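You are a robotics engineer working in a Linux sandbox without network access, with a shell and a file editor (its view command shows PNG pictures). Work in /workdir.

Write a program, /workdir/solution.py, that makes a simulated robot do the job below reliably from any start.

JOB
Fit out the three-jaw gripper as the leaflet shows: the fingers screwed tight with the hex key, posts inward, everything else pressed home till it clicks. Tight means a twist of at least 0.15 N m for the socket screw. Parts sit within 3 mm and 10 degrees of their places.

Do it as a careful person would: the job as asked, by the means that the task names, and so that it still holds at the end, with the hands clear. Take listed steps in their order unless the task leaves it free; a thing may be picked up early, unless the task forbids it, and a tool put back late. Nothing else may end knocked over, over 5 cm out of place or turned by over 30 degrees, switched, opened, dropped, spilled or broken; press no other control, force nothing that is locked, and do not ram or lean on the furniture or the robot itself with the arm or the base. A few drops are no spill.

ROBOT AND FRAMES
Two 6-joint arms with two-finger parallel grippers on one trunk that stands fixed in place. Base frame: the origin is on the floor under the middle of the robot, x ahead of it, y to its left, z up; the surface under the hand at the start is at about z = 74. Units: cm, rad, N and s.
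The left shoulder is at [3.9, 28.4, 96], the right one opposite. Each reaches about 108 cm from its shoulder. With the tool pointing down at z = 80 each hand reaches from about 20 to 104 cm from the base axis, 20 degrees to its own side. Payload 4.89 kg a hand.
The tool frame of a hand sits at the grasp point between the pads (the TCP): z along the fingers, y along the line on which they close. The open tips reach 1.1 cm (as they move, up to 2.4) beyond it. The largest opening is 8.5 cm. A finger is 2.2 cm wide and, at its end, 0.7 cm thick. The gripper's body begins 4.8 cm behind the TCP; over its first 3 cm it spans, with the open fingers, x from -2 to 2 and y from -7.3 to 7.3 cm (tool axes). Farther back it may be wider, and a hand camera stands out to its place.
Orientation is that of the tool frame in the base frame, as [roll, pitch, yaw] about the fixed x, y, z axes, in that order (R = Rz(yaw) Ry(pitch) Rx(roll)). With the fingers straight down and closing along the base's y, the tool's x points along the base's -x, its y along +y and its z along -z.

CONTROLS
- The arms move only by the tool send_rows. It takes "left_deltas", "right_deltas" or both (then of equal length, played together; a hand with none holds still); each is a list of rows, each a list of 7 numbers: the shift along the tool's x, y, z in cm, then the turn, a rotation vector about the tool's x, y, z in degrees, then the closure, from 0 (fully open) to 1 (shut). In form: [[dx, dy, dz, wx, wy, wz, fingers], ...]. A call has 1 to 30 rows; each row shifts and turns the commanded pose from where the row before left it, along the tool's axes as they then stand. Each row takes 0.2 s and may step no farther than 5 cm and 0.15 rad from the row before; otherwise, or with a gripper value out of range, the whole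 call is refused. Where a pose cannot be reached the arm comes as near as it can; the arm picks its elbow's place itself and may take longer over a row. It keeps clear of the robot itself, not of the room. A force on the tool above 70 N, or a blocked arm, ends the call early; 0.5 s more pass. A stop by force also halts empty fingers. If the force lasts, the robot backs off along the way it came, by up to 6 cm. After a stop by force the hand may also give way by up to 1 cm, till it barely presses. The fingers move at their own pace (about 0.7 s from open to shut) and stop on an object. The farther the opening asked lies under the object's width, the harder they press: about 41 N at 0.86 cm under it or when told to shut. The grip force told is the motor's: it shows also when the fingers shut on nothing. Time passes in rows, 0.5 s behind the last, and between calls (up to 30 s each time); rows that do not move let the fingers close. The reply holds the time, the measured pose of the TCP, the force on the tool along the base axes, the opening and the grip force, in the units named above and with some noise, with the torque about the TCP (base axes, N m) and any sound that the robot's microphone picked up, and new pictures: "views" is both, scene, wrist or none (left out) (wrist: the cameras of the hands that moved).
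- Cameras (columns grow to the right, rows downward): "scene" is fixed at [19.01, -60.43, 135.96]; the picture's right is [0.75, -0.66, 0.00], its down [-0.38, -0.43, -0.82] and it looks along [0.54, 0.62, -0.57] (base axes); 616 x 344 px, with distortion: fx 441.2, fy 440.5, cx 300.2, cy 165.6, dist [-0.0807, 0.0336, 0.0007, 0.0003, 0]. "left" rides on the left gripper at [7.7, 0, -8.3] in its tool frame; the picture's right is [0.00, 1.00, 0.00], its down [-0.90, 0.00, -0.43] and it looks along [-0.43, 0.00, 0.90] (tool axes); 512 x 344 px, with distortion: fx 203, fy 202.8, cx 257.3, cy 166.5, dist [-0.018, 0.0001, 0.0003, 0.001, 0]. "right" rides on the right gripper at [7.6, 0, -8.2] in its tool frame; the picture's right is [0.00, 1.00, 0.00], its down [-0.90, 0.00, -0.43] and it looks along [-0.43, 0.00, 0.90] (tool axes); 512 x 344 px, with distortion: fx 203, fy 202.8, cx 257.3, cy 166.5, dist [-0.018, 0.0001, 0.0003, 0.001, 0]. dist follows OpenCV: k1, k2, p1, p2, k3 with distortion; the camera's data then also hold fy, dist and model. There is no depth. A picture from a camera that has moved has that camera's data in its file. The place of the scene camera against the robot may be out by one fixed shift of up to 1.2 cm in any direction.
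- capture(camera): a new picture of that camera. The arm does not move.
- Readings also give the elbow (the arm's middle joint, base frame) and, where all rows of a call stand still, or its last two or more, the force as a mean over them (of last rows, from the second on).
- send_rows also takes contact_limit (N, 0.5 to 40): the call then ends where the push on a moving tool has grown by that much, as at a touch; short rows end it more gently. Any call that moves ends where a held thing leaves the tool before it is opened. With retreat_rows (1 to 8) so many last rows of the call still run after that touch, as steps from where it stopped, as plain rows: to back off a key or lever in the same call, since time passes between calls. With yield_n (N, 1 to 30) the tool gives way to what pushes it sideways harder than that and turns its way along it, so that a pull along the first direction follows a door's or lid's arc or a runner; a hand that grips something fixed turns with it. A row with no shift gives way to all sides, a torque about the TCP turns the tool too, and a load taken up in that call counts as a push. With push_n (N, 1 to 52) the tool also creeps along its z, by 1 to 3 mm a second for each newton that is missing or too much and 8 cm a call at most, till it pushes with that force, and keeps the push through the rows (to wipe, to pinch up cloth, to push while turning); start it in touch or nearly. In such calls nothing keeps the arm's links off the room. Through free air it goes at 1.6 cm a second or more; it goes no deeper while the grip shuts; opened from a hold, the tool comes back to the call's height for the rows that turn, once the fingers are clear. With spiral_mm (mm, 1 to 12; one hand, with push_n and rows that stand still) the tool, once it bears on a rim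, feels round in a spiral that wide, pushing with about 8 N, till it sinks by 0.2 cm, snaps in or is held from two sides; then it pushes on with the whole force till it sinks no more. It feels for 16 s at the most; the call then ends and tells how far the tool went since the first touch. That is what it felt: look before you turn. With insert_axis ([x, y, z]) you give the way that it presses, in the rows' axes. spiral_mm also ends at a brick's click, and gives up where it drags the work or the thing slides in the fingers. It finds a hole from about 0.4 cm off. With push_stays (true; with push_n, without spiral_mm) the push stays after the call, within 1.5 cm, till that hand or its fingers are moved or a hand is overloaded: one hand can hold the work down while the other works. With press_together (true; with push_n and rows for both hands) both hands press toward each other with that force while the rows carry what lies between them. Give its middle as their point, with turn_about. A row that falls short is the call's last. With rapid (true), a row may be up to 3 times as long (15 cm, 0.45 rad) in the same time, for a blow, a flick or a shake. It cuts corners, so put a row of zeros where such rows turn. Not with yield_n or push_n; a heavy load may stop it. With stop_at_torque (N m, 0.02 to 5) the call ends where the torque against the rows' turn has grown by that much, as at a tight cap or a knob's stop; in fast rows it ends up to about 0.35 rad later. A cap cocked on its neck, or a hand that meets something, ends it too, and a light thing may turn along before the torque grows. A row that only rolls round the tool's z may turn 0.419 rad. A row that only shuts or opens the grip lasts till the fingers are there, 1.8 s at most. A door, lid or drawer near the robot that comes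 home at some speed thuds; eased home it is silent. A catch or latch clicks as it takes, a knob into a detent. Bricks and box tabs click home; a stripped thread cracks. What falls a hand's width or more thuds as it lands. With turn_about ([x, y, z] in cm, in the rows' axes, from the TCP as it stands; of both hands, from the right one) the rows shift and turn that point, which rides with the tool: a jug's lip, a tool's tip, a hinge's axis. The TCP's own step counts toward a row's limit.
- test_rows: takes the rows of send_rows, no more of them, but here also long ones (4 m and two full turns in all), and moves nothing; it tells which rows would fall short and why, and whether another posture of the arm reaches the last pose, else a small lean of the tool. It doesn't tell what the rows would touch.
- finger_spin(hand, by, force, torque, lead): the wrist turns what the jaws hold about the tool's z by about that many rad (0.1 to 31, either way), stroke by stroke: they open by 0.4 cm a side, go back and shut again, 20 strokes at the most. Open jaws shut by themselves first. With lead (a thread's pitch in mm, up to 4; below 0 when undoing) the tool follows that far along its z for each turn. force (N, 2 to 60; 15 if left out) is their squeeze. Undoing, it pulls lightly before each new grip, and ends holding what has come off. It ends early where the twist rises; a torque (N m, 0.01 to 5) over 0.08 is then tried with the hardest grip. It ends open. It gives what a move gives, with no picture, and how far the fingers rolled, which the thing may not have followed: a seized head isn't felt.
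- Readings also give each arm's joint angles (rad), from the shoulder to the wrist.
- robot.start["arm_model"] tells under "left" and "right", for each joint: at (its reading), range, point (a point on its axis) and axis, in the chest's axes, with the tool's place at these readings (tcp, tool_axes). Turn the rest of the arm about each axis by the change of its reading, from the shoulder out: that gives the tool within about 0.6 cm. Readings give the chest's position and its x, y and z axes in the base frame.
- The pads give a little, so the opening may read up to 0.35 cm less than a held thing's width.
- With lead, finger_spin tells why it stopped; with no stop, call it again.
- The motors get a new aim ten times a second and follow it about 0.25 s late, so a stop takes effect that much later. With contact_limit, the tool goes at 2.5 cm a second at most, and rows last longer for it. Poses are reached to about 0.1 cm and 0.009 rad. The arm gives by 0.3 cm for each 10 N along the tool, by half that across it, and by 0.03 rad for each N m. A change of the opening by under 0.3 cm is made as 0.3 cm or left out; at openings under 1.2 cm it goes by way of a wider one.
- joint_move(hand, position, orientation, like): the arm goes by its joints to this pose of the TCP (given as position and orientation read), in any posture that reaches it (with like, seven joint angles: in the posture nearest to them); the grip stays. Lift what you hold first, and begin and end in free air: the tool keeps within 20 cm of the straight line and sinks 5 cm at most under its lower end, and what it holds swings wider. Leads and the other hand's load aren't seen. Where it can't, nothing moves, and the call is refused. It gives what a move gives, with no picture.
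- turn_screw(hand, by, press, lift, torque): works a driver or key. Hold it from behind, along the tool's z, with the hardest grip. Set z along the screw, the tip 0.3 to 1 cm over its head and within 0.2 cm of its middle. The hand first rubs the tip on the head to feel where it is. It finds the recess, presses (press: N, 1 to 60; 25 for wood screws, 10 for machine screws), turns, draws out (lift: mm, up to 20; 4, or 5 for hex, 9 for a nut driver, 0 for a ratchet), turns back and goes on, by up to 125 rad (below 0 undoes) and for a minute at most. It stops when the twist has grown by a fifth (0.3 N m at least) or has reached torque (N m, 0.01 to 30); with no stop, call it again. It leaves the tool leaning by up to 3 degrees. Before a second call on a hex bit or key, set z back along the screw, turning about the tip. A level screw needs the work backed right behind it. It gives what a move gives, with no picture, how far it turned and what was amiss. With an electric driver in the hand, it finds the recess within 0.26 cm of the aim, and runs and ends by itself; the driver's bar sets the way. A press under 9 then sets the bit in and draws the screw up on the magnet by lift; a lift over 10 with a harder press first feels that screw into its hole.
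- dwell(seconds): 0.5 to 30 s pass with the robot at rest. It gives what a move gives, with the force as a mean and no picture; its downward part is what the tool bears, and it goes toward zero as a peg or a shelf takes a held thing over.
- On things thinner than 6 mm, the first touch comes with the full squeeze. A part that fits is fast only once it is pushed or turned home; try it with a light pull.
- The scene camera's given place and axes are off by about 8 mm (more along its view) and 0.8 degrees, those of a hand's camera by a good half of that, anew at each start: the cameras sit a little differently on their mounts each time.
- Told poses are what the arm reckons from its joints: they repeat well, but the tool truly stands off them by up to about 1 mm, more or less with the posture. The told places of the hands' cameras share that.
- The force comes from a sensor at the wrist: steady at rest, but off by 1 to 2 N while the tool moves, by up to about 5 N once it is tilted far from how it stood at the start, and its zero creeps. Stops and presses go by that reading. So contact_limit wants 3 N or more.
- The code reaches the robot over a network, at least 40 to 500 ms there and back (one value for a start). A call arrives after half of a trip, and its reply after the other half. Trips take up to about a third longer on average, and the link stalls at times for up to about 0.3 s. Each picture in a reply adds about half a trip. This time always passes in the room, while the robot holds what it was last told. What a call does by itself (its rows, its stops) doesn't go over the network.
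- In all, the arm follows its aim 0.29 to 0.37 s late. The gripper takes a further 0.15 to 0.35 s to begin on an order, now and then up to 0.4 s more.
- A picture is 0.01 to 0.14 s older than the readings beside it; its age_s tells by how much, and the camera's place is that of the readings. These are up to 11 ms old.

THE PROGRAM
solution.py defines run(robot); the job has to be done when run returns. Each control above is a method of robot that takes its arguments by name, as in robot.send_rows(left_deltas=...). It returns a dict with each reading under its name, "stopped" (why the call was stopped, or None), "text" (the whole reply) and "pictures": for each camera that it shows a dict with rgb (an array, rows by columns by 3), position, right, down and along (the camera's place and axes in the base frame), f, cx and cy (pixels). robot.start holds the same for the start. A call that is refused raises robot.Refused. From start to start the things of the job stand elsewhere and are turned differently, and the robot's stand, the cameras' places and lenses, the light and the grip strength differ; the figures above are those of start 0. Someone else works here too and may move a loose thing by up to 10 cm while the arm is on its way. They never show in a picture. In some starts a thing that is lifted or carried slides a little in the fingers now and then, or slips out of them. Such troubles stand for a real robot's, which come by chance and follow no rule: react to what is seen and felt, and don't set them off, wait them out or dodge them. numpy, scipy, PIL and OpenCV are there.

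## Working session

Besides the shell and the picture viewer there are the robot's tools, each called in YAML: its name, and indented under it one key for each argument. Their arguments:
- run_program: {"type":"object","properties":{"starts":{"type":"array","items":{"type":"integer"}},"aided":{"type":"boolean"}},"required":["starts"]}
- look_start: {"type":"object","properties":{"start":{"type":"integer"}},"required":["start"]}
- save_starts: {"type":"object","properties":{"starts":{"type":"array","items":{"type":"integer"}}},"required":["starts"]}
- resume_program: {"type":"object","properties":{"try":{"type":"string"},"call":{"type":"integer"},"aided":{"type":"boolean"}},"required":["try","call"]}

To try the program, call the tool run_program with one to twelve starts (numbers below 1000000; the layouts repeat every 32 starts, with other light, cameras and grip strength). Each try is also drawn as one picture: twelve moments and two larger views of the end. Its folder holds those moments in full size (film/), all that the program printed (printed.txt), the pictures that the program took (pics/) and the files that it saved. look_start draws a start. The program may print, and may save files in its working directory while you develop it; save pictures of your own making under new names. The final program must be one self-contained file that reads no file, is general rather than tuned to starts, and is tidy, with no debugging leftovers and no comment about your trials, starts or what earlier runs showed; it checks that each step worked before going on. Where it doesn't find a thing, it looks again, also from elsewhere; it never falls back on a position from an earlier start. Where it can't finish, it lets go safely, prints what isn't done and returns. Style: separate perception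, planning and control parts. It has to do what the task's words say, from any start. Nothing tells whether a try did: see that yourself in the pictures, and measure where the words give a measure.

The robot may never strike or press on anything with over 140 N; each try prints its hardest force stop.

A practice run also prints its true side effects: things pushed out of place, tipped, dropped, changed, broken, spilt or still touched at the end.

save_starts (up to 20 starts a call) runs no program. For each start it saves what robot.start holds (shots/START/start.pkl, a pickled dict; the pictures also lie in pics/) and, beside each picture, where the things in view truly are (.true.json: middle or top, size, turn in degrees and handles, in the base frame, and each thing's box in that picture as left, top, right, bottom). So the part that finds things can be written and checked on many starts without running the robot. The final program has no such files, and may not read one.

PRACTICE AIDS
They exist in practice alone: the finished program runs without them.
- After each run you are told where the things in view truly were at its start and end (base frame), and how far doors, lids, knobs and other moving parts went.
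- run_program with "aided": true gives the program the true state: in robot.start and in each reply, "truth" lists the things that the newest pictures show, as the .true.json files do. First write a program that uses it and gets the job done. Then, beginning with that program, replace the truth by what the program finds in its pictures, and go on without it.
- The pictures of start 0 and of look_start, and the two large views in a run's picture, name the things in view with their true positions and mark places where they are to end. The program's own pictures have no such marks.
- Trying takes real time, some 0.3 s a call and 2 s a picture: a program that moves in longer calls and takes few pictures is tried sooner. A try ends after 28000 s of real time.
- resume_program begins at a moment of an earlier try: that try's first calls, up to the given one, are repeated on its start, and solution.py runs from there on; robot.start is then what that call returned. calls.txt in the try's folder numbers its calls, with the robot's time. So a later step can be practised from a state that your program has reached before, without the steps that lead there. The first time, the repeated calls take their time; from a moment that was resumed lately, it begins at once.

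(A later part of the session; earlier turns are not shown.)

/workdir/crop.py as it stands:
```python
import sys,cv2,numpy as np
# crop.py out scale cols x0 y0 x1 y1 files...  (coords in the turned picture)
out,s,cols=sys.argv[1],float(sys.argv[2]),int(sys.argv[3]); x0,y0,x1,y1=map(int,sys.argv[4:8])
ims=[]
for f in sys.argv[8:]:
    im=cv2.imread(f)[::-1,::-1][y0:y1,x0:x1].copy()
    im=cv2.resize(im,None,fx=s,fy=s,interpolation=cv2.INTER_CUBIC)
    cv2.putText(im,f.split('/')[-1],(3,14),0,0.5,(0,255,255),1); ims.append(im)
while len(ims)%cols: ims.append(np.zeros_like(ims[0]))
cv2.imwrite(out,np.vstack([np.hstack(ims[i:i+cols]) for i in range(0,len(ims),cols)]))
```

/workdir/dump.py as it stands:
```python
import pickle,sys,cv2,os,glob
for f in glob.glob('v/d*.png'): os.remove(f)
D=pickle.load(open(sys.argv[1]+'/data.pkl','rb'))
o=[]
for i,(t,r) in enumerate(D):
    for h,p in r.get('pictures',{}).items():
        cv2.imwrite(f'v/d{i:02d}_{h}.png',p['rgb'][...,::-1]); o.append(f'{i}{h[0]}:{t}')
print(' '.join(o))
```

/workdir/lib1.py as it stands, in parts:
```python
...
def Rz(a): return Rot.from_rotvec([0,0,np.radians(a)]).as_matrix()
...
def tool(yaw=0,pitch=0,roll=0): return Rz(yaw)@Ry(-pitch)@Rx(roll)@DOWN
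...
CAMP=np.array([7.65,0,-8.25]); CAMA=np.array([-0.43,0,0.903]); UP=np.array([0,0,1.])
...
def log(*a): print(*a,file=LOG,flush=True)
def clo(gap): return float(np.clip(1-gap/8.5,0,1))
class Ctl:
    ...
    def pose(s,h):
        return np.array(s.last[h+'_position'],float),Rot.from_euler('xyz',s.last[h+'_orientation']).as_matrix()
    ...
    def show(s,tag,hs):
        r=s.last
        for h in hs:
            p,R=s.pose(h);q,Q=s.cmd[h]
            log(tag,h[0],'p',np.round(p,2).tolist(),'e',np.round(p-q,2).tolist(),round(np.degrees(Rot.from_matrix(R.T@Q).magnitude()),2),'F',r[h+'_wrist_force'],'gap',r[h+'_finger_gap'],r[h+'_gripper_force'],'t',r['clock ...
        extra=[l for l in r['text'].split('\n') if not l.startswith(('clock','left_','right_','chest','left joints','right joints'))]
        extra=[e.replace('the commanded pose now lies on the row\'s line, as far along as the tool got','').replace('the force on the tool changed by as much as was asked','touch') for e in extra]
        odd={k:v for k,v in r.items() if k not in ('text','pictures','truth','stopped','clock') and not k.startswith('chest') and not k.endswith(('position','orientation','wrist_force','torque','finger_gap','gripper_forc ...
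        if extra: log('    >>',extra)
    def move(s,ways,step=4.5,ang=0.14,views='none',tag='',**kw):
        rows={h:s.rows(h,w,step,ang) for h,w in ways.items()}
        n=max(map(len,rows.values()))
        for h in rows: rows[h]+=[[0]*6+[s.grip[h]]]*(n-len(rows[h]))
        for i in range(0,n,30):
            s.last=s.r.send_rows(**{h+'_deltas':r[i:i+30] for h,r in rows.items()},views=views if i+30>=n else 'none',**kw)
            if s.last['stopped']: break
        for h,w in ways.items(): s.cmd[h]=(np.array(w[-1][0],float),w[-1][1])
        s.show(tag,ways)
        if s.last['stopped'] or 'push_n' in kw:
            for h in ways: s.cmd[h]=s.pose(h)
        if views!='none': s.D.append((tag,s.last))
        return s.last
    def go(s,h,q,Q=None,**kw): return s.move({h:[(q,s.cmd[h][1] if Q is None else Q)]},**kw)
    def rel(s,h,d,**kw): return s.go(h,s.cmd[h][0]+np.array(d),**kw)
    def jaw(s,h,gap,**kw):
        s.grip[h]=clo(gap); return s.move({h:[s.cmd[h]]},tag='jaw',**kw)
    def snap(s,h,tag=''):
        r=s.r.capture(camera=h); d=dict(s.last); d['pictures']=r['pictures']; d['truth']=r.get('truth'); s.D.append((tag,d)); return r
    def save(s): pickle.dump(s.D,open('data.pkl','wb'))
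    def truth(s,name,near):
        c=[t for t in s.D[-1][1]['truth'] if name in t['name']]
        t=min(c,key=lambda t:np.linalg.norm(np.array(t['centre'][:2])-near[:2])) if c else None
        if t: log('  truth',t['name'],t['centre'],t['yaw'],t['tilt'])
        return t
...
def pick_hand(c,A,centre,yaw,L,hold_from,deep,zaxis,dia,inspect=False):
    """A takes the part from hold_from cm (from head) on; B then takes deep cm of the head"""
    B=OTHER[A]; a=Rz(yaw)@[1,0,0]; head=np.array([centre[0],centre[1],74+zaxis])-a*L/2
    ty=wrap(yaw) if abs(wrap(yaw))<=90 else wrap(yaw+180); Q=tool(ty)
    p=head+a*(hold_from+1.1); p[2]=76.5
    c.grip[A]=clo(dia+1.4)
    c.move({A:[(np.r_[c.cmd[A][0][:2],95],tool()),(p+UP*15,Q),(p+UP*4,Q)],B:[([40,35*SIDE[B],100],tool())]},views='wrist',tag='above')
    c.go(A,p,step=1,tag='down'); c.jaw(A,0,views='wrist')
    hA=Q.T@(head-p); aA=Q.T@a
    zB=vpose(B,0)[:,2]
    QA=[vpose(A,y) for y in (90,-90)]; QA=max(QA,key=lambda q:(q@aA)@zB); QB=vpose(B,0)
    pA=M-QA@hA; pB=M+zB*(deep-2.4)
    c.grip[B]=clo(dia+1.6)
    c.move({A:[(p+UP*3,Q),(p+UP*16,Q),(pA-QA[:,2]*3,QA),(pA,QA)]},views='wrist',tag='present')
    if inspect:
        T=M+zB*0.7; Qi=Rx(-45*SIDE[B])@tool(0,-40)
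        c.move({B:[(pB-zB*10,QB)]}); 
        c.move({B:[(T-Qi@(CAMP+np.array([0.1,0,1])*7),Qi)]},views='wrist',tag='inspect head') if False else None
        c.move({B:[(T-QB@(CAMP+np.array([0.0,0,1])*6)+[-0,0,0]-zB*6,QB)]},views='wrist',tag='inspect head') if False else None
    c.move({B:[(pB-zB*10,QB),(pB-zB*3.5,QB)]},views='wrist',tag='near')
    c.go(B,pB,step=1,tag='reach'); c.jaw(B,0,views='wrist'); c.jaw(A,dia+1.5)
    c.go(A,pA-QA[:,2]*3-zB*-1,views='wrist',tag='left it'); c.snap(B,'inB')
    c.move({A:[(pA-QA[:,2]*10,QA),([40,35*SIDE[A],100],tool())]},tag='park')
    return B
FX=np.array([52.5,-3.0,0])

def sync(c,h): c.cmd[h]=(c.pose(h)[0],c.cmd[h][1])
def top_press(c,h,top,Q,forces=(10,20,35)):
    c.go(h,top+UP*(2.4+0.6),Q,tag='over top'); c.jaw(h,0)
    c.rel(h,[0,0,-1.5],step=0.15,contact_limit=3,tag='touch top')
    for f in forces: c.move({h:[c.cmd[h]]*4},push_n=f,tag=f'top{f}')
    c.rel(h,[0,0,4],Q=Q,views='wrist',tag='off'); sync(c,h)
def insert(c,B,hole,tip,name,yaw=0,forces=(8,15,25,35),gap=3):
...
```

View /workdir/v/a.png

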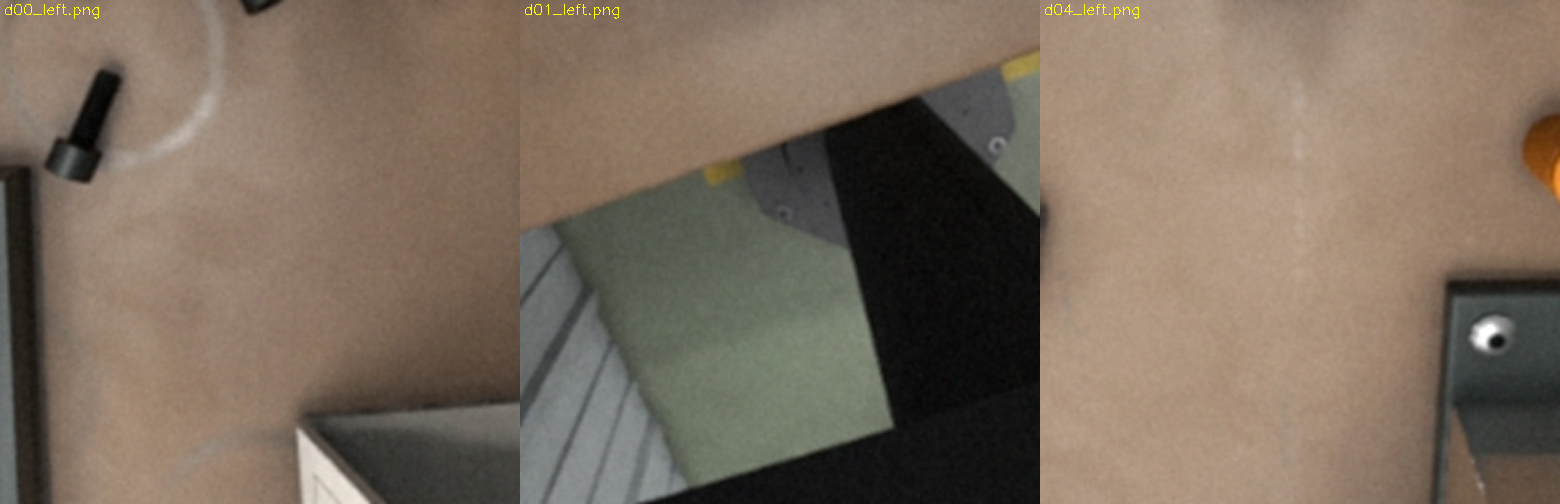

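```bash
cd /workdir; python3 - <<'E'
s=open('lib1.py').read()
a=s.index("    if inspect:"); b=s.index("    c.move({B:[(pB-zB*10,QB),(pB-zB*3.5,QB)]}")
s=s[:a]+s[b:]
s=s.replace("""c.snap(B,'inB')
""","""c.snap(B,'inB')
    if inspect:
        T=M+zB*1.8; cam=T-QA[:,2]*14
        Qi=QA
        sx=1 if QA[:,0]@zB>0 else -1
        c.move({A:[(pA-QA[:,2]*7,QA)]}); c.jaw(A,8.5)
        c.move({A:[(T-QA@(CAMP+CAMA*13),QA)]},views='wrist',tag='inspect')
""")
s=s.replace("""not l.startswith(('clock',""","""not l.startswith(('stops so far','clock',""")
open('lib1.py','w').write(s)
E
cat lib1.py > solution.py; cat >> solution.py <<'E'
def run(robot):
    c=Ctl(robot)
    try:
        B=pick_hand(c,'right',[37.8,3.1],86,2.7,1.3,0.95,0.5,1.0,True)
        J=Rz(-120)
        hole=FX+J@[4.5,0,81.4]; insert(c,B,hole,2.4+2.7-0.95,'dowel',yaw=-30,gap=2.2,forces=(8,12,16))
        top_press(c,B,hole+UP*1.4,tool(-30),(15,30)); c.truth('dowel',hole)
        h='right'; Q=tool(13); p=np.array([52.9,-21.1,76.55]); c.grip[h]=clo(3.6)
        c.move({B:[(c.cmd[B][0]+UP*8,tool()),([40,35,100],tool())],h:[(p+UP*14,Q),(p+UP*6,Q)]},views='wrist',tag='above finger')
        c.go(h,p,step=1.5); c.jaw(h,0,views='wrist')
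        Q=tool(-120); tip=2.55
        c.move({h:[(p+UP*16,tool(13))]},views='wrist')
        insert(c,h,hole+UP*1.25,tip,'finger',yaw=-120,gap=3.4,forces=(5,10,20)); c.rel(h,[0,0,8])
        B=pick_hand(c,'left',[32.1,22.0],157,2.9,1.3,1.0,0.65,1.3,True)
        sh=FX+J@[6.1,0,82.6]; insert(c,B,sh,2.4+1.9,'screw',yaw=60,gap=2.6,forces=(4,))
        c.rel(B,[0,0,10])
        h='right'; Q=tool(-35); p=np.array([56.4,-39.8,84.8]); c.grip[h]=clo(4)
        c.move({h:[(p+UP*13,Q),(p+UP*6,Q)]},views='wrist',tag='above key'); c.go(h,p,step=1.5); c.jaw(h,0,views='wrist')
        c.rel(h,[0,0,16],step=2,views='wrist'); c.truth('key',p)
        c.move({h:[(np.r_[sh[:2],101],tool()),(np.r_[sh[:2],84.4+10.3+0.6],tool())]},views='wrist',tag='key over'); c.truth('screw',sh); c.truth('hex key',sh)
        for i in range(2):
            c.last=robot.turn_screw(hand=h,by=60,press=10,lift=5,torque=0.3); c.show('turn',[h]); c.snap(h); c.truth('screw',sh); c.truth('finger',sh); c.truth('hex key',sh)
            break
    finally: c.save()
E
```

```text
(no output)
```

run_program:
  starts: [27]
  aided: true

```text
start 27: the program ran to its end; ended at 206 s after 66 calls; force stops 0; side effects: gr key is still touched; picture: runs/010_start27/film.png
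truly, at the start (base frame, cm): gripper finger middle [52.9, -21.1, 76.3], turned 13.0 degrees; gripper finger middle [62.2, -13.8, 76.3], turned -107.0 degrees; gripper finger middle [42.5, -18.5, 76.3], turned 80.0 degrees; brass pusher middle [31.7, -0.9, 75.2], turned 178.0 degrees; blue air coupling middle [30.7, 5.6, 74.8], turned -108.0 degrees; red air coupling middle [48.0, 31.2, 74.8], turned -58.0 degrees; dowel pin middle [57.3, 9.1, 74.5], turned 3.0 degrees; dowel pin middle [57.3, -11.6, 75.0], turned -66.0 degrees; dowel pin middle [37.8, 3.1, 74.5], turned -94.0 degrees; socket screw middle [64.0, 30.5, 74.5], turned 178.0 degrees; socket screw middle [32.1, 22.0, 74.5], turned 157.0 degrees; socket screw middle [60.0, 26.1, 74.5], turned 128.0 degrees; orange finger pad middle [44.8, 8.6, 74.9], turned 117.0 degrees; orange finger pad middle [62.8, -2.4, 74.9], turned 166.0 degrees; orange finger pad middle [61.6, 3.0, 74.9], turned -6.0 degrees; screw holder middle [54.0, 18.5, 74.8], turned -90.0 degrees
truly, at the end (base frame, cm): gripper finger middle [50.3, -6.9, 83.7], turned -119.0 degrees; gripper finger middle [62.2, -13.8, 76.3], turned -107.0 degrees; gripper finger middle [42.5, -18.5, 76.3], turned 80.0 degrees; brass pusher middle [31.7, -0.9, 75.2], turned 178.0 degrees; blue air coupling middle [30.7, 5.6, 74.8], turned -108.0 degrees; red air coupling middle [48.0, 31.2, 74.8], turned -58.0 degrees; dowel pin middle [57.3, 9.1, 74.5], turned 3.0 degrees; dowel pin middle [57.3, -11.6, 75.0], turned -66.0 degrees; dowel pin middle [50.2, -6.9, 81.3], turned -130.0 degrees; socket screw middle [64.0, 30.5, 74.5], turned 178.0 degrees; socket screw middle [49.4, -8.3, 82.6], turned -125.0 degrees; socket screw middle [60.0, 26.1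, 74.5], turned 128.0 degrees; orange finger pad middle [44.8, 8.6, 74.9], turned 117.0 degrees; orange finger pad middle [62.8, -2.4, 74.9], turned 166.0 degrees; orange finger pad middle [61.6, 3.0, 74.9], turned -6.0 degrees; tee-handle hex key middle [49.5, -8.3, 88.9], turned 5.0 degrees
```

```bash
cd /workdir; R=$(ls -d runs/*/ | tail -1); grep -v -E "^(above|down|present|near|reach|left it|park|over top|off| l p| r p|close|inspect)" $R/log.txt | cut -c1-600 | sed 's/ e \[[^]]*\]//'; python3 dump.py $R
```

```text
jaw r p [37.86, 4.11, 76.47] 0.23 F [0.1, 0.1, 0.2] gap 0.99 37.1 t 8.2
jaw l p [39.96, 1.0, 98.02] 0.14 F [-0.8, -0.6, -0.4] gap 0.99 37.2 t 21.4
jaw r p [40.01, -3.13, 96.64] 0.29 F [3.9, -2.8, -0.2] gap 2.52 0.2 t 23.4
jaw r p [39.98, -8.05, 101.62] 0.25 F [3.5, -2.3, 0.3] gap 8.53 0.0 t 28.2
over l p [50.21, -6.95, 86.06] 0.19 F [0.1, -0.4, 0.1] gap 0.99 36.8 t 36.4
  truth dowel pin [50.3, -7.0, 83.1] -122.0 1
probe l p [50.24, -6.94, 85.56] 0.19 F [0.1, -0.2, 0.6] gap 0.99 36.6 t 38.5
    >> ['stopped in row 6 (left hand): touch; ']
depth -0.009999999999990905
push8 l p [50.24, -6.94, 85.56] 0.0 F [-1.5, 1.0, 7.2] gap 0.99 37.0 t 40.2
depth -0.01
push12 l p [50.24, -6.94, 85.55] 0.11 F [-2.5, 1.9, 11.6] gap 0.99 37.2 t 42.0
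depth 0.0
push16 l p [50.26, -6.94, 85.52] 0.0 F [-2.6, 2.2, 15.5] gap 0.99 37.5 t 43.8
depth 0.03
jaw l p [50.27, -6.94, 85.47] 0.23 F [-0.1, -0.3, 0.6] gap 2.23 0.1 t 45.7
  truth dowel pin [50.2, -6.8, 82.5] -124.0 3
jaw l p [50.21, -6.95, 85.94] 0.19 F [0.2, -0.2, 3.5] gap 0.0 29.7 t 49.9
touch top l p [50.25, -6.97, 85.89] 0.15 F [0.1, -0.3, 0.4] gap 0.0 29.5 t 51.4
    >> ['stopped in row 3 (left hand): touch; ']
top15 l p [50.34, -6.94, 85.47] 0.26 F [-0.4, 1.8, 12.7] gap 0.0 26.8 t 53.1
top30 l p [50.37, -6.93, 85.03] 0.06 F [-2.8, 4.0, 29.3] gap 0.0 27.3 t 54.9
    >> ['heard: snap']
  truth dowel pin [50.2, -6.9, 81.3] -130.0 1
jaw r p [52.89, -21.17, 76.48] 0.25 F [1.0, -0.6, 0.0] gap 2.0 36.9 t 63.5
over r p [50.25, -6.97, 85.62] 0.32 F [0.2, -1.1, -0.5] gap 2.0 36.6 t 70.3
  truth gripper finger [50.2, -7.0, 85.4] -120.0 0
probe r p [50.23, -6.94, 83.89] 0.35 F [-0.1, -0.4, 1.7] gap 2.0 37.3 t 74.0
    >> ['stopped in row 14 (right hand): touch; ']
depth 1.3100000000000023
push5 r p [50.24, -6.93, 83.88] 0.13 F [-0.4, -0.9, 3.5] gap 2.0 37.3 t 75.7
depth 1.32
push10 r p [50.24, -6.93, 83.88] 0.17 F [-1.8, -1.9, 8.6] gap 2.0 37.0 t 77.5
depth 1.32
push20 r p [50.24, -6.93, 83.88] 0.11 F [-4.0, -3.0, 17.8] gap 2.0 36.7 t 79.2
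depth 1.32
jaw r p [50.25, -6.93, 83.88] 0.0 F [0.1, -0.7, 1.2] gap 3.45 0.1 t 81.4
  truth gripper finger [50.3, -6.9, 83.7] -120.0 0
jaw l p [30.96, 22.28, 76.62] 0.88 F [0.2, -0.4, 0.4] gap 0.64 35.2 t 91.7
jaw r p [40.02, -0.96, 98.06] 0.58 F [2.7, -4.7, 1.0] gap 1.33 36.9 t 102.3
jaw l p [40.01, 2.85, 96.56] 0.59 F [-1.1, -1.0, -0.6] gap 2.81 0.0 t 104.2
jaw l p [40.06, 7.8, 101.58] 0.62 F [-0.4, -1.2, -1.0] gap 8.53 0.0 t 109.2
over r p [49.47, -8.26, 87.5] 0.15 F [0.0, -0.2, 0.5] gap 1.33 37.4 t 117.9
  truth socket screw [49.5, -8.3, 85.0] 145.0 4
probe r p [49.47, -8.26, 85.23] 0.15 F [0.8, 0.0, 0.9] gap 1.28 37.3 t 122.3
    >> ['stopped in row 17 (right hand): touch; ']
depth 1.6699999999999875
push4 r p [49.47, -8.26, 85.23] 0.0 F [-0.2, -0.7, 4.7] gap 1.28 36.8 t 124.1
depth 1.67
jaw r p [49.47, -8.26, 85.23] 0.0 F [0.4, 0.3, 0.1] gap 2.64 0.0 t 126.1
  truth socket screw [49.4, -8.3, 82.7] 145.0 0
jaw r p [56.26, -39.85, 84.81] 0.45 F [1.2, 1.2, 0.1] gap 2.0 36.6 t 136.3
  truth key holder [56.4, -39.8, 76.2] -125.0 0
key over r p [49.45, -8.24, 95.29] 0.5 F [0.2, 0.1, -1.0] gap 2.0 37.0 t 142.1
  truth socket screw [49.4, -8.3, 82.7] 145.0 0
  truth tee-handle hex key [49.5, -8.2, 90.0] 0.0 1
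turn r p [49.52, -8.24, 94.24] 4.71 F [0.7, 0.2, 0.7] gap 2.0 36.6 t 205.3
    >> ['turned: 2.286', 'stopped: the bit has found no recess']
  truth socket screw [49.5, -8.3, 82.6] -125.0 0
  truth gripper finger [50.3, -6.9, 83.7] -119.0 0
  truth tee-handle hex key [49.5, -8.3, 88.9] 5.0 1
0r:above 0l:above 1r:jaw 2r:present 3l:near 4l:jaw 5r:left it 6l:inB 7r:inspect 8l:over 9l: 10l:off 11r:above finger 11l:above finger 12r:jaw 13r: 14r:over 15r: 16r:above 16l:above 17l:jaw 18l:present 19r:near 20r:jaw 21l:left it 22r:inB 23l:inspect 24r:over 25r: 26r:above key 27r:jaw 28r: 29r:key over 30r:
```

```bash
cd /workdir; python3 crop.py v/a.png 4 4 200 110 312 220 v/d00_right.png v/d02_right.png v/d07_right.png v/d08_left.png v/d09_left.png v/d10_left.png v/d23_left.png v/d25_right.png; python3 crop.py v/b.png 2.4 4 176 80 336 280 v/d12_right.png v/d14_right.png v/d15_right.png v/d24_right.png v/d26_right.png v/d28_right.png v/d29_right.png v/d30_right.png
```

```text
(no output)
```

View /workdir/v/a.png

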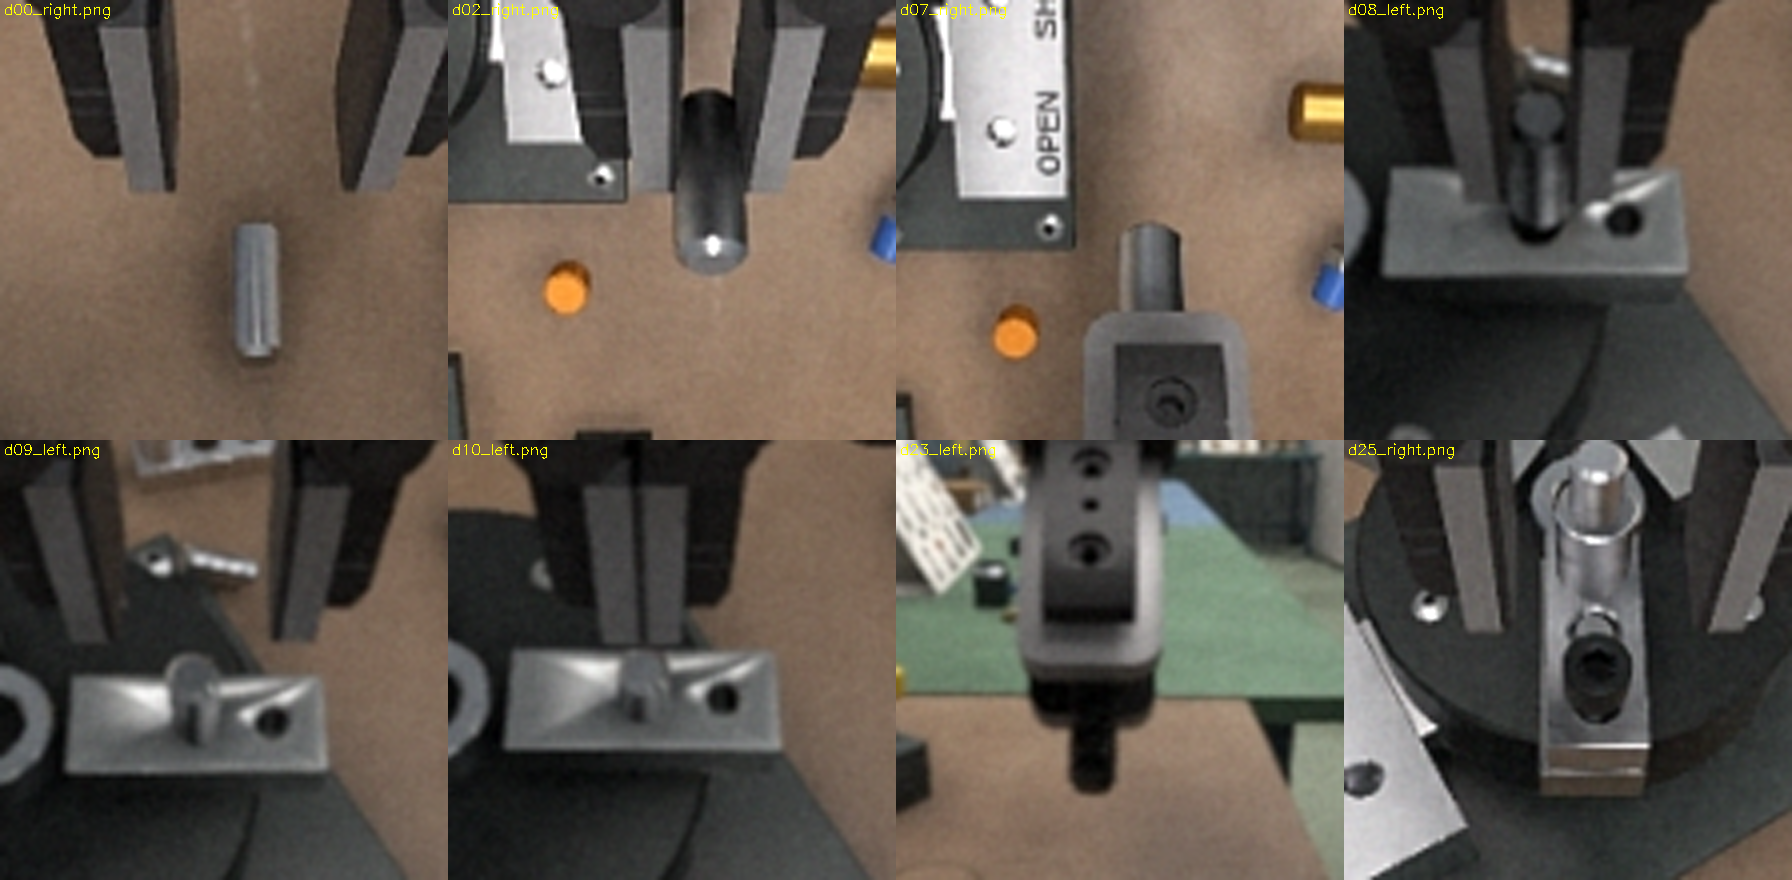

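View /workdir/v/b.png

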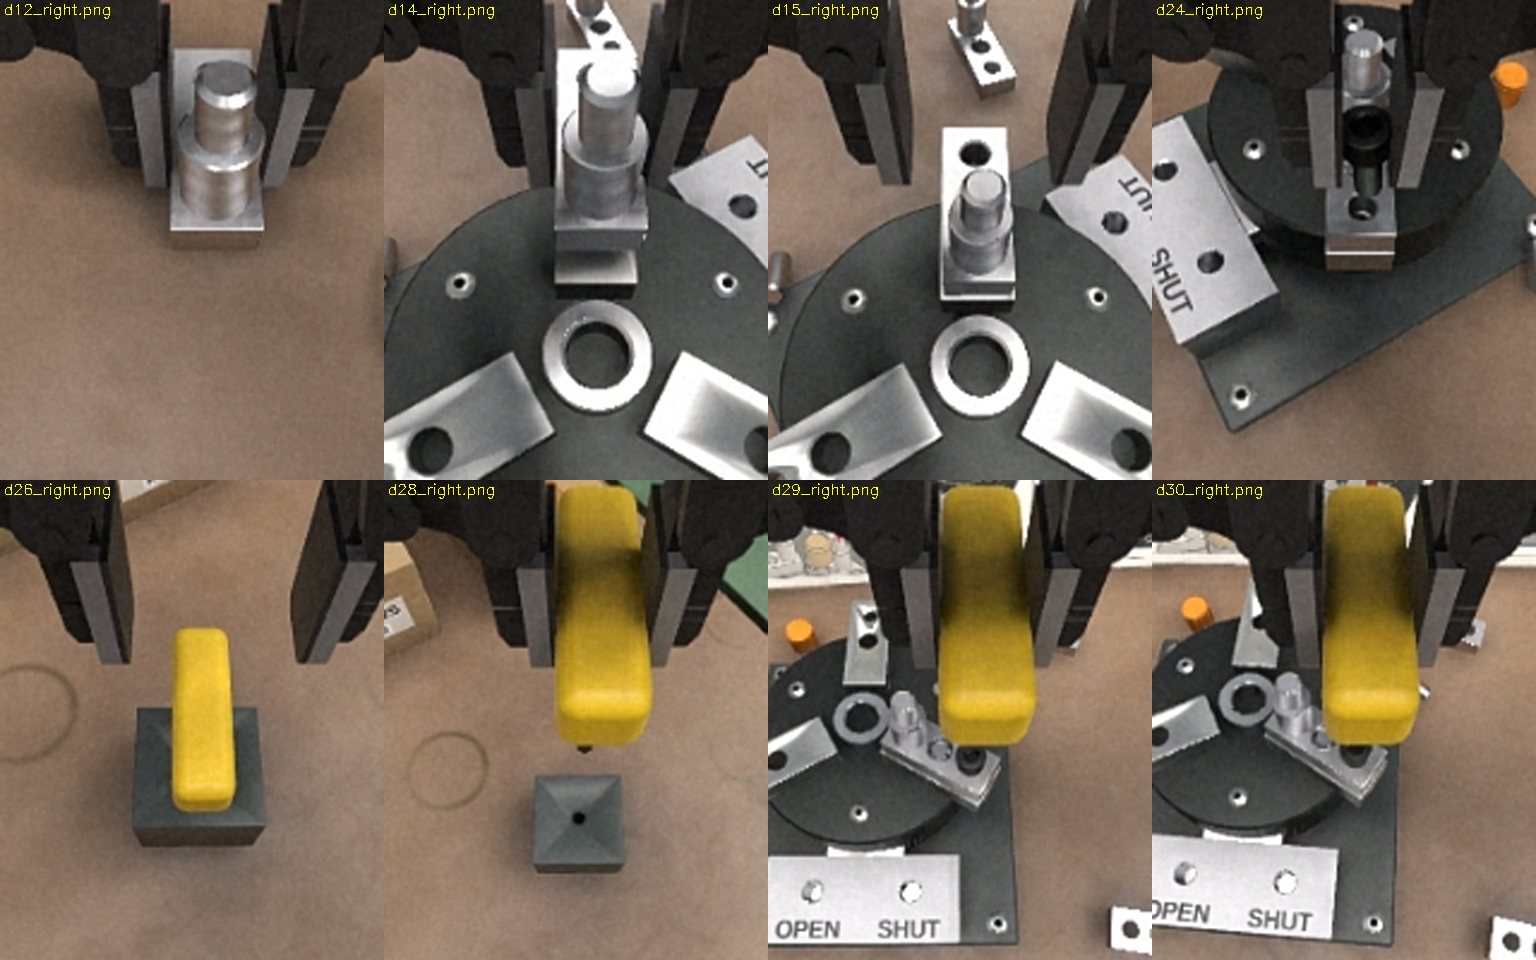

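```bash
cd /workdir; tail -4 runs/010_start27/calls.txt; cat lib1.py > solution.py; cat >> solution.py <<'E'
def run(robot):
    c=Ctl(robot); h='right'; sh=FX+Rz(-120)@[6.1,0,82.6]
    try:
        def roll(deg,n,**kw):
            c.last=robot.send_rows(right_deltas=[[0,0,0,0,0,deg/n,1]]*n,**kw); c.cmd[h]=c.pose(h); c.show(f'roll{deg}',[h]); log('   T',c.last['right_torque'])
        def state():
            c.snap(h); c.truth('screw',sh); c.truth('hex key',sh)
        P=np.r_[sh[:2],95.2]
        c.move({h:[(P,tool(80)),(P,tool(150))]})
        c.rel(h,[0,0,-2],step=0.15,contact_limit=3,tag='touch'); state()
        for i in range(4):
            roll(20,4,push_n=6); state()
        for i in range(3):
            roll(70,7,push_n=6); state()
    finally: c.save()
E
```

```text
63 139.0 s send_rows
64 142.1 s send_rows
65 205.3 s turn_screw
66 205.6 s capture
```

resume_program:
  try: "010_start27"
  call: 64
  aided: true

```text
start 27: the program ran to its end; ended at 167 s after 17 calls; force stops 0; side effects: gr key is still touched; picture: runs/011_start27/film.png
truly, at the start (base frame, cm): gripper finger middle [52.9, -21.1, 76.3], turned 13.0 degrees; gripper finger middle [62.2, -13.8, 76.3], turned -107.0 degrees; gripper finger middle [42.5, -18.5, 76.3], turned 80.0 degrees; brass pusher middle [31.7, -0.9, 75.2], turned 178.0 degrees; blue air coupling middle [30.7, 5.6, 74.8], turned -108.0 degrees; red air coupling middle [48.0, 31.2, 74.8], turned -58.0 degrees; dowel pin middle [57.3, 9.1, 74.5], turned 3.0 degrees; dowel pin middle [57.3, -11.6, 75.0], turned -66.0 degrees; dowel pin middle [37.8, 3.1, 74.5], turned -94.0 degrees; socket screw middle [64.0, 30.5, 74.5], turned 178.0 degrees; socket screw middle [32.1, 22.0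, 74.5], turned 157.0 degrees; socket screw middle [60.0, 26.1, 74.5], turned 128.0 degrees; orange finger pad middle [44.8, 8.6, 74.9], turned 117.0 degrees; orange finger pad middle [62.8, -2.4, 74.9], turned 166.0 degrees; orange finger pad middle [61.6, 3.0, 74.9], turned -6.0 degrees; screw holder middle [54.0, 18.5, 74.8], turned -90.0 degrees
truly, at the end (base frame, cm): gripper finger middle [50.3, -6.9, 83.7], turned -119.0 degrees; gripper finger middle [62.2, -13.8, 76.3], turned -107.0 degrees; gripper finger middle [42.5, -18.5, 76.3], turned 80.0 degrees; brass pusher middle [31.7, -0.9, 75.2], turned 178.0 degrees; blue air coupling middle [30.7, 5.6, 74.8], turned -108.0 degrees; red air coupling middle [48.0, 31.2, 74.8], turned -58.0 degrees; dowel pin middle [57.3, 9.1, 74.5], turned 3.0 degrees; dowel pin middle [57.3, -11.6, 75.0], turned -66.0 degrees; dowel pin middle [50.2, -6.9, 81.3], turned -130.0 degrees; socket screw middle [64.0, 30.5, 74.5], turned 178.0 degrees; socket screw middle [49.4, -8.3, 82.6], turned -127.0 degrees; socket screw middle [60.0, 26.1, 74.5], turned 128.0 degrees; orange finger pad middle [44.8, 8.6, 74.9], turned 117.0 degrees; orange finger pad middle [62.8, -2.4, 74.9], turned 166.0 degrees; orange finger pad middle [61.6, 3.0, 74.9], turned -6.0 degrees; tee-handle hex key middle [49.5, -8.4, 89.0], turned -140.0 degrees
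```

```bash
cd /workdir; R=$(ls -d runs/*/ | tail -1); cat $R/log.txt | cut -c1-300 | sed 's/ e \[[^]]*\]//; s/gap.*//' | tr '\n' ' ' | sed 's/roll/\nroll/g; s/truth//g'
```

```text
 r p [49.5, -8.25, 95.16] 0.28 F [0.9, -0.5, -0.9]  touch r p [49.5, -8.24, 94.41] 0.33 F [0.9, -0.2, 0.4]      >> ['stopped in row 7 (right hand): touch; ']    socket screw [49.5, -8.3, 82.7] 145.0 0    tee-handle hex key [49.4, -8.2, 89.1] 150.0 0 
roll20 r p [49.54, -8.23, 94.4] 0.0 F [0.1, -0.4, 4.9]     T [-0.04, 0.14, 0.03]    socket screw [49.5, -8.3, 82.7] 126.0 0    tee-handle hex key [49.4, -8.2, 89.1] 130.0 1 
roll20 r p [49.59, -8.24, 94.44] 0.0 F [-0.3, 0.3, 5.6]     T [-0.14, 0.1, 0.03]    socket screw [49.5, -8.3, 82.7] 107.0 0    tee-handle hex key [49.5, -8.2, 89.1] 110.0 1 
roll20 r p [49.58, -8.25, 94.44] 0.0 F [0.2, -0.4, 4.9]     T [-0.02, 0.19, 0.03]    socket screw [49.5, -8.3, 82.7] 88.0 0    tee-handle hex key [49.5, -8.2, 89.1] 90.0 1 
roll20 r p [49.56, -8.29, 94.43] 0.0 F [-0.6, 0.1, 6.5]     T [-0.12, 0.18, 0.01]    socket screw [49.4, -8.3, 82.7] 69.0 0    tee-handle hex key [49.5, -8.2, 89.1] 70.0 0 
roll70 r p [49.51, -8.33, 94.39] 0.0 F [-0.6, -0.1, 5.2]     T [0.0, 0.12, 0.01]    socket screw [49.4, -8.3, 82.6] 2.0 0    tee-handle hex key [49.6, -8.3, 89.1] 0.0 0 
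roll70 r p [49.5, -8.31, 94.36] 0.0 F [0.2, -0.2, 4.1]     T [-0.11, -0.1, 0.01]    socket screw [49.4, -8.3, 82.6] -62.0 0    tee-handle hex key [49.6, -8.4, 89.1] -70.0 1 
roll70 r p [49.51, -8.3, 94.34] 0.0 F [-0.5, -0.8, 4.7]     T [-0.15, 0.09, 0.03]    socket screw [49.5, -8.3, 82.6] -127.0 0    tee-handle hex key [49.5, -8.4, 89.0] -140.0 1 
```

```bash
cd /workdir; cat lib1.py > solution.py; cat >> solution.py <<'E'
def run(robot):
    c=Ctl(robot); h='right'; sh=FX+Rz(-120)@[6.1,0,82.6]
    try:
        def roll(deg,n,**kw):
            c.last=robot.send_rows(right_deltas=[[0,0,0,0,0,deg/n,1]]*n,**kw); c.cmd[h]=c.pose(h); c.show(f'roll{deg}',[h]); log('   T',c.last['right_torque'])
        def state():
            c.snap(h); c.truth('screw',sh); c.truth('hex key',sh)
        P=np.r_[sh[0]+0.03,sh[1],94.75]
        c.move({h:[(P+UP*.4,tool(80)),(P+UP*.4,tool(150))]})
        for i in range(9):
            c.go(h,P,tool(150-7*i)); sync(c,h); c.go(h,P-UP*1.2,tool(150-7*i),step=0.2,contact_limit=3,tag=f'touch{150-7*i}')
            if c.pose(h)[0][2]<94.15: break
        state()
        roll(0.01,3,push_n=8); state()
        roll(270,12,push_n=6); state()
    finally: c.save()
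E
```

```text
(no output)
```

resume_program:
  try: "010_start27"
  call: 64
  aided: true

```text
start 27: the program ran to its end; ended at 179 s after 24 calls; force stops 0; side effects: gr key is still touched; picture: runs/012_start27/film.png
truly, at the start (base frame, cm): gripper finger middle [52.9, -21.1, 76.3], turned 13.0 degrees; gripper finger middle [62.2, -13.8, 76.3], turned -107.0 degrees; gripper finger middle [42.5, -18.5, 76.3], turned 80.0 degrees; brass pusher middle [31.7, -0.9, 75.2], turned 178.0 degrees; blue air coupling middle [30.7, 5.6, 74.8], turned -108.0 degrees; red air coupling middle [48.0, 31.2, 74.8], turned -58.0 degrees; dowel pin middle [57.3, 9.1, 74.5], turned 3.0 degrees; dowel pin middle [57.3, -11.6, 75.0], turned -66.0 degrees; dowel pin middle [37.8, 3.1, 74.5], turned -94.0 degrees; socket screw middle [64.0, 30.5, 74.5], turned 178.0 degrees; socket screw middle [32.1, 22.0, 74.5], turned 157.0 degrees; socket screw middle [60.0, 26.1, 74.5], turned 128.0 degrees; orange finger pad middle [44.8, 8.6, 74.9], turned 117.0 degrees; orange finger pad middle [62.8, -2.4, 74.9], turned 166.0 degrees; orange finger pad middle [61.6, 3.0, 74.9], turned -6.0 degrees; screw holder middle [54.0, 18.5, 74.8], turned -90.0 degrees
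truly, at the end (base frame, cm): gripper finger middle [50.3, -6.9, 83.7], turned -119.0 degrees; gripper finger middle [62.2, -13.8, 76.3], turned -107.0 degrees; gripper finger middle [42.5, -18.5, 76.3], turned 80.0 degrees; brass pusher middle [31.7, -0.9, 75.2], turned 178.0 degrees; blue air coupling middle [30.7, 5.6, 74.8], turned -108.0 degrees; red air coupling middle [48.0, 31.2, 74.8], turned -58.0 degrees; dowel pin middle [57.3, 9.1, 74.5], turned 3.0 degrees; dowel pin middle [57.3, -11.6, 75.0], turned -66.0 degrees; dowel pin middle [50.2, -6.9, 81.3], turned -130.0 degrees; socket screw middle [64.0, 30.5, 74.5], turned 178.0 degrees; socket screw middle [49.4, -8.3, 82.6], turned -89.0 degrees; socket screw middle [60.0, 26.1, 74.5], turned 128.0 degrees; orange finger pad middle [44.8, 8.6, 74.9], turned 117.0 degrees; orange finger pad middle [62.8, -2.4, 74.9], turned 166.0 degrees; orange finger pad middle [61.6, 3.0, 74.9], turned -6.0 degrees; tee-handle hex key middle [49.5, -8.4, 89.1], turned -152.0 degrees
```

```bash
cd /workdir; R=$(ls -d runs/*/ | tail -1); cat $R/log.txt | grep -v -E ">>|^ r p" | cut -c1-300 | sed 's/ e \[[^]]*\]//; s/gap.* t/t/' | tr '\n' ' ' | sed 's/roll/\nroll/g; s/touch/\ntouch/g; s/truth//g'
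```

```text
touch150 r p [49.5, -8.34, 94.45] 0.33 F [1.3, 0.5, 0.4] t 149.7 
touch143 r p [49.4, -8.25, 94.47] 0.43 F [1.2, 0.4, 0.5] t 152.6 
touch136 r p [49.59, -8.27, 94.35] 0.29 F [0.8, 0.0, 0.7] t 155.5 
touch129 r p [49.42, -8.32, 94.44] 0.36 F [0.1, 0.3, 0.4] t 158.2 
touch122 r p [49.55, -8.38, 94.23] 0.5 F [0.8, -0.2, -2.3] t 161.3 
touch115 r p [49.41, -8.22, 94.46] 0.59 F [0.1, 0.2, 0.6] t 164.1 
touch108 r p [49.54, -8.32, 94.21] 0.3 F [0.4, 1.0, -1.6] t 167.0 
touch101 r p [49.43, -8.31, 94.45] 0.31 F [-0.2, -0.1, 1.6] t 169.8 
touch94 r p [49.44, -8.19, 94.46] 0.36 F [0.0, 0.0, 0.6] t 172.6    socket screw [49.5, -8.3, 82.7] 143.0 0    tee-handle hex key [49.4, -8.1, 89.1] 94.0 0 
roll0.01 r p [49.46, -8.18, 94.46] 0.0 F [-0.7, -0.6, 9.1] t 174.6    T [-0.12, 0.19, 0.02]    socket screw [49.5, -8.3, 82.7] 143.0 0    tee-handle hex key [49.4, -8.1, 89.1] 94.0 0 
roll270 r p [49.54, -8.27, 94.38] 0.0 F [-0.2, 0.5, 5.2] t 178.5    T [-0.06, 0.05, 0.02]    socket screw [49.4, -8.3, 82.6] -89.0 0    tee-handle hex key [49.5, -8.4, 89.1] -152.0 1 
```

```bash
cd /workdir; python3 - <<'E'
s=open('lib1.py').read()
s=s.replace("""        if s.last['stopped'] or 'push_n' in kw:
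            for h in ways: s.cmd[h]=s.pose(h)
""","""        for h in ways:
            p=s.pose(h)[0]; q,Q=s.cmd[h]
            if s.last['stopped'] or 'push_n' in kw: s.cmd[h]=(np.r_[q[:2],p[2]],Q) if 'spiral_mm' not in kw else (p,Q)
            else: s.cmd[h]=(np.where(abs(p-q)>0.12,p,q+0.25*(p-q)),Q)
""")
open('lib1.py','w').write(s)
E
cat lib1.py > solution.py; cat >> solution.py <<'E'
def run(robot):
    c=Ctl(robot); h='right'; sh=np.array([49.5,-8.27,0]); off=np.array([-0.12,0,0])
    try:
        def at(yaw,z): return (sh+UP*z-tool(yaw)@off,tool(yaw))
        def turn(a,b,step=12,**kw):
            n=max(1,int(abs(b-a)/step)); z=c.cmd[h][0][2]
            c.move({h:[at(y,z) for y in np.linspace(a,b,n+1)[1:]]},ang=0.15 if step<=8.5 else 0.15,tag=f'roll{a}to{b}',**kw); log('   T',c.last['right_torque'])
        def state():
            c.snap(h); c.truth('screw',sh); c.truth('hex key',sh)
        c.move({h:[at(80,95.2),at(150,95.2)]})
        for i in range(5):
            y=150-12*i
            c.go(h,*at(y,95)); c.go(h,*at(y,93.6),step=0.2,contact_limit=5,tag=f'touch{y}')
            if c.pose(h)[0][2]<94.1: break
        state()
        turn(y,y-.01,push_n=10); turn(y,y-16,8,push_n=10); state(); turn(y-16,y+16,8,push_n=10); state()
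        turn(y+16,y-200,8,push_n=8); state()
    finally: c.save()
E
```

```text
(no output)
```

resume_program:
  try: "010_start27"
  call: 64
  aided: true

```text
start 27: the program ran to its end; ended at 173 s after 17 calls; force stops 0; side effects: gr key is still touched; picture: runs/013_start27/film.png
truly, at the start (base frame, cm): gripper finger middle [52.9, -21.1, 76.3], turned 13.0 degrees; gripper finger middle [62.2, -13.8, 76.3], turned -107.0 degrees; gripper finger middle [42.5, -18.5, 76.3], turned 80.0 degrees; brass pusher middle [31.7, -0.9, 75.2], turned 178.0 degrees; blue air coupling middle [30.7, 5.6, 74.8], turned -108.0 degrees; red air coupling middle [48.0, 31.2, 74.8], turned -58.0 degrees; dowel pin middle [57.3, 9.1, 74.5], turned 3.0 degrees; dowel pin middle [57.3, -11.6, 75.0], turned -66.0 degrees; dowel pin middle [37.8, 3.1, 74.5], turned -94.0 degrees; socket screw middle [64.0, 30.5, 74.5], turned 178.0 degrees; socket screw middle [32.1, 22.0, 74.5], turned 157.0 degrees; socket screw middle [60.0, 26.1, 74.5], turned 128.0 degrees; orange finger pad middle [44.8, 8.6, 74.9], turned 117.0 degrees; orange finger pad middle [62.8, -2.4, 74.9], turned 166.0 degrees; orange finger pad middle [61.6, 3.0, 74.9], turned -6.0 degrees; screw holder middle [54.0, 18.5, 74.8], turned -90.0 degrees
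truly, at the end (base frame, cm): gripper finger middle [50.3, -6.9, 83.7], turned -119.0 degrees; gripper finger middle [62.2, -13.8, 76.3], turned -107.0 degrees; gripper finger middle [42.5, -18.5, 76.3], turned 80.0 degrees; brass pusher middle [31.7, -0.9, 75.2], turned 178.0 degrees; blue air coupling middle [30.7, 5.6, 74.8], turned -108.0 degrees; red air coupling middle [48.0, 31.2, 74.8], turned -58.0 degrees; dowel pin middle [57.3, 9.1, 74.5], turned 3.0 degrees; dowel pin middle [57.3, -11.6, 75.0], turned -66.0 degrees; dowel pin middle [50.2, -6.9, 81.3], turned -130.0 degrees; socket screw middle [64.0, 30.5, 74.5], turned 178.0 degrees; socket screw middle [49.5, -8.3, 82.6], turned -54.0 degrees; socket screw middle [60.0, 26.1, 74.5], turned 128.0 degrees; orange finger pad middle [44.8, 8.6, 74.9], turned 117.0 degrees; orange finger pad middle [62.8, -2.4, 74.9], turned 166.0 degrees; orange finger pad middle [61.6, 3.0, 74.9], turned -6.0 degrees; tee-handle hex key middle [49.5, -8.3, 88.6], turned -86.0 degrees
```

```bash
cd /workdir; R=$(ls -d runs/*/ | tail -1); cat $R/log.txt | grep -v -E ">>|^ r p" | cut -c1-300 | sed 's/gap.* t/t/' | tr '\n' ' ' | sed 's/roll/\nroll/g; s/touch/\ntouch/g; s/truth//g'
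```

```text
touch150 r p [49.64, -8.36, 94.45] e [0.04, -0.03, 0.85] 0.33 F [0.4, 1.0, 1.2] t 150.0 
touch138 r p [49.58, -8.31, 94.34] e [-0.01, 0.04, 0.74] 0.33 F [0.2, 0.6, 0.7] t 153.4 
touch126 r p [49.56, -8.33, 94.34] e [-0.01, 0.04, 0.74] 0.39 F [0.2, 1.4, 0.8] t 156.9 
touch114 r p [49.53, -8.35, 93.97] e [-0.02, 0.03, 0.37] 0.44 F [0.0, 0.1, 0.9] t 160.7    socket screw [49.4, -8.3, 82.7] 145.0 0    tee-handle hex key [49.5, -8.3, 88.7] 114.0 0 
roll114to113.99 r p [49.54, -8.35, 93.96] e [-0.01, 0.03, -0.01] 0.38 F [-1.0, -1.2, 7.0] t 162.3    T [0.01, 0.13, 0.04] 
roll114to98 r p [49.57, -8.34, 93.96] e [0.05, 0.05, 0.0] 0.28 F [-1.7, -0.8, 9.2] t 163.7    T [-0.09, 0.12, 0.02]    socket screw [49.4, -8.3, 82.7] 128.0 0    tee-handle hex key [49.5, -8.3, 88.6] 98.0 1 
roll98to130 r p [49.63, -8.32, 93.95] e [0.05, 0.04, -0.01] 0.27 F [-1.7, -0.4, 10.3] t 165.8    T [-0.04, 0.07, 0.01]    socket screw [49.5, -8.3, 82.7] 160.0 0    tee-handle hex key [49.5, -8.3, 88.7] 130.0 0 
roll130to-86 r p [49.5, -8.16, 93.89] e [0.01, -0.01, -0.06] 0.29 F [-2.4, -2.6, 6.2] t 172.6    T [-0.27, 0.22, 0.02]    socket screw [49.5, -8.3, 82.6] -54.0 0    tee-handle hex key [49.5, -8.3, 88.6] -86.0 0 
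```

```bash
cd /workdir; cat lib1.py > solution.py; cat >> solution.py <<'E'
def run(robot):
    c=Ctl(robot); h='right'; sh=np.array([49.48,-8.26,0]); off=np.array([-0.12,0,0])
    try:
        def at(yaw,z): return (sh+UP*z-tool(yaw)@off,tool(yaw))
        def rows(rr,tag,**kw):
            c.last=robot.send_rows(right_deltas=[r+[1] for r in rr],turn_about=off.tolist()[:2]+[10.3],**kw); c.cmd[h]=c.pose(h)
            R=c.pose(h)[1]; y=np.degrees(np.arctan2(-R[1,0],-R[0,0]))
            log(tag,'yaw',round(y,1),c.last['right_position'],'F',c.last['right_wrist_force'],'T',c.last['right_torque'],c.last['right_finger_gap'],c.last['clock'],(c.last['stopped'] or '')[:200],c.last.get('heard')); return y
        def state():
            c.snap(h); c.truth('screw',sh)
        c.move({h:[at(80,95.2),at(175,95.2)]})
        c.go(h,*at(175,93.6),step=0.2,contact_limit=5,tag='touch')
        for i in range(12):
            y=rows([[0,0,0,0,0,300/13]]*13,'fwd',stop_at_torque=0.08,push_n=4)
            if c.last['stopped']: break
            rows([[0,0,-0.9,0,0,0],[0]*6]+[[0,0,0,0,0,-300/13]]*13+[[0]*6]+[[0,0,0.3,0,0,0]]*4,'back',contact_limit=4)
        state()
        for i in range(14):
            rows([[0,0,0,0,0,2]]*2,'slow')
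            if abs(c.last['right_torque'][2])>0.5: break
        state()
    finally: c.save()
E
```

```text
(no output)
```

resume_program:
  try: "010_start27"
  call: 64
  aided: true

```text
start 27: the program ran to its end; ended at 235 s after 32 calls; force stops 0; side effects: gr key is still touched; picture: runs/014_start27/film.png
truly, at the start (base frame, cm): gripper finger middle [52.9, -21.1, 76.3], turned 13.0 degrees; gripper finger middle [62.2, -13.8, 76.3], turned -107.0 degrees; gripper finger middle [42.5, -18.5, 76.3], turned 80.0 degrees; brass pusher middle [31.7, -0.9, 75.2], turned 178.0 degrees; blue air coupling middle [30.7, 5.6, 74.8], turned -108.0 degrees; red air coupling middle [48.0, 31.2, 74.8], turned -58.0 degrees; dowel pin middle [57.3, 9.1, 74.5], turned 3.0 degrees; dowel pin middle [57.3, -11.6, 75.0], turned -66.0 degrees; dowel pin middle [37.8, 3.1, 74.5], turned -94.0 degrees; socket screw middle [64.0, 30.5, 74.5], turned 178.0 degrees; socket screw middle [32.1, 22.0, 74.5], turned 157.0 degrees; socket screw middle [60.0, 26.1, 74.5], turned 128.0 degrees; orange finger pad middle [44.8, 8.6, 74.9], turned 117.0 degrees; orange finger pad middle [62.8, -2.4, 74.9], turned 166.0 degrees; orange finger pad middle [61.6, 3.0, 74.9], turned -6.0 degrees; screw holder middle [54.0, 18.5, 74.8], turned -90.0 degrees
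truly, at the end (base frame, cm): gripper finger middle [50.3, -6.9, 83.7], turned -119.0 degrees; gripper finger middle [62.2, -13.8, 76.3], turned -107.0 degrees; gripper finger middle [42.5, -18.5, 76.3], turned 80.0 degrees; brass pusher middle [31.7, -0.9, 75.2], turned 178.0 degrees; blue air coupling middle [30.7, 5.6, 74.8], turned -108.0 degrees; red air coupling middle [48.0, 31.2, 74.8], turned -58.0 degrees; dowel pin middle [57.3, 9.1, 74.5], turned 3.0 degrees; dowel pin middle [57.3, -11.6, 75.0], turned -66.0 degrees; dowel pin middle [50.2, -6.9, 81.3], turned -130.0 degrees; socket screw middle [64.0, 30.5, 74.5], turned 178.0 degrees; socket screw middle [49.5, -8.3, 81.9], turned 119.0 degrees; socket screw middle [60.0, 26.1, 74.5], turned 128.0 degrees; orange finger pad middle [44.8, 8.6, 74.9], turned 117.0 degrees; orange finger pad middle [62.8, -2.4, 74.9], turned 166.0 degrees; orange finger pad middle [61.6, 3.0, 74.9], turned -6.0 degrees; tee-handle hex key middle [49.4, -8.3, 87.9], turned 80.0 degrees
```

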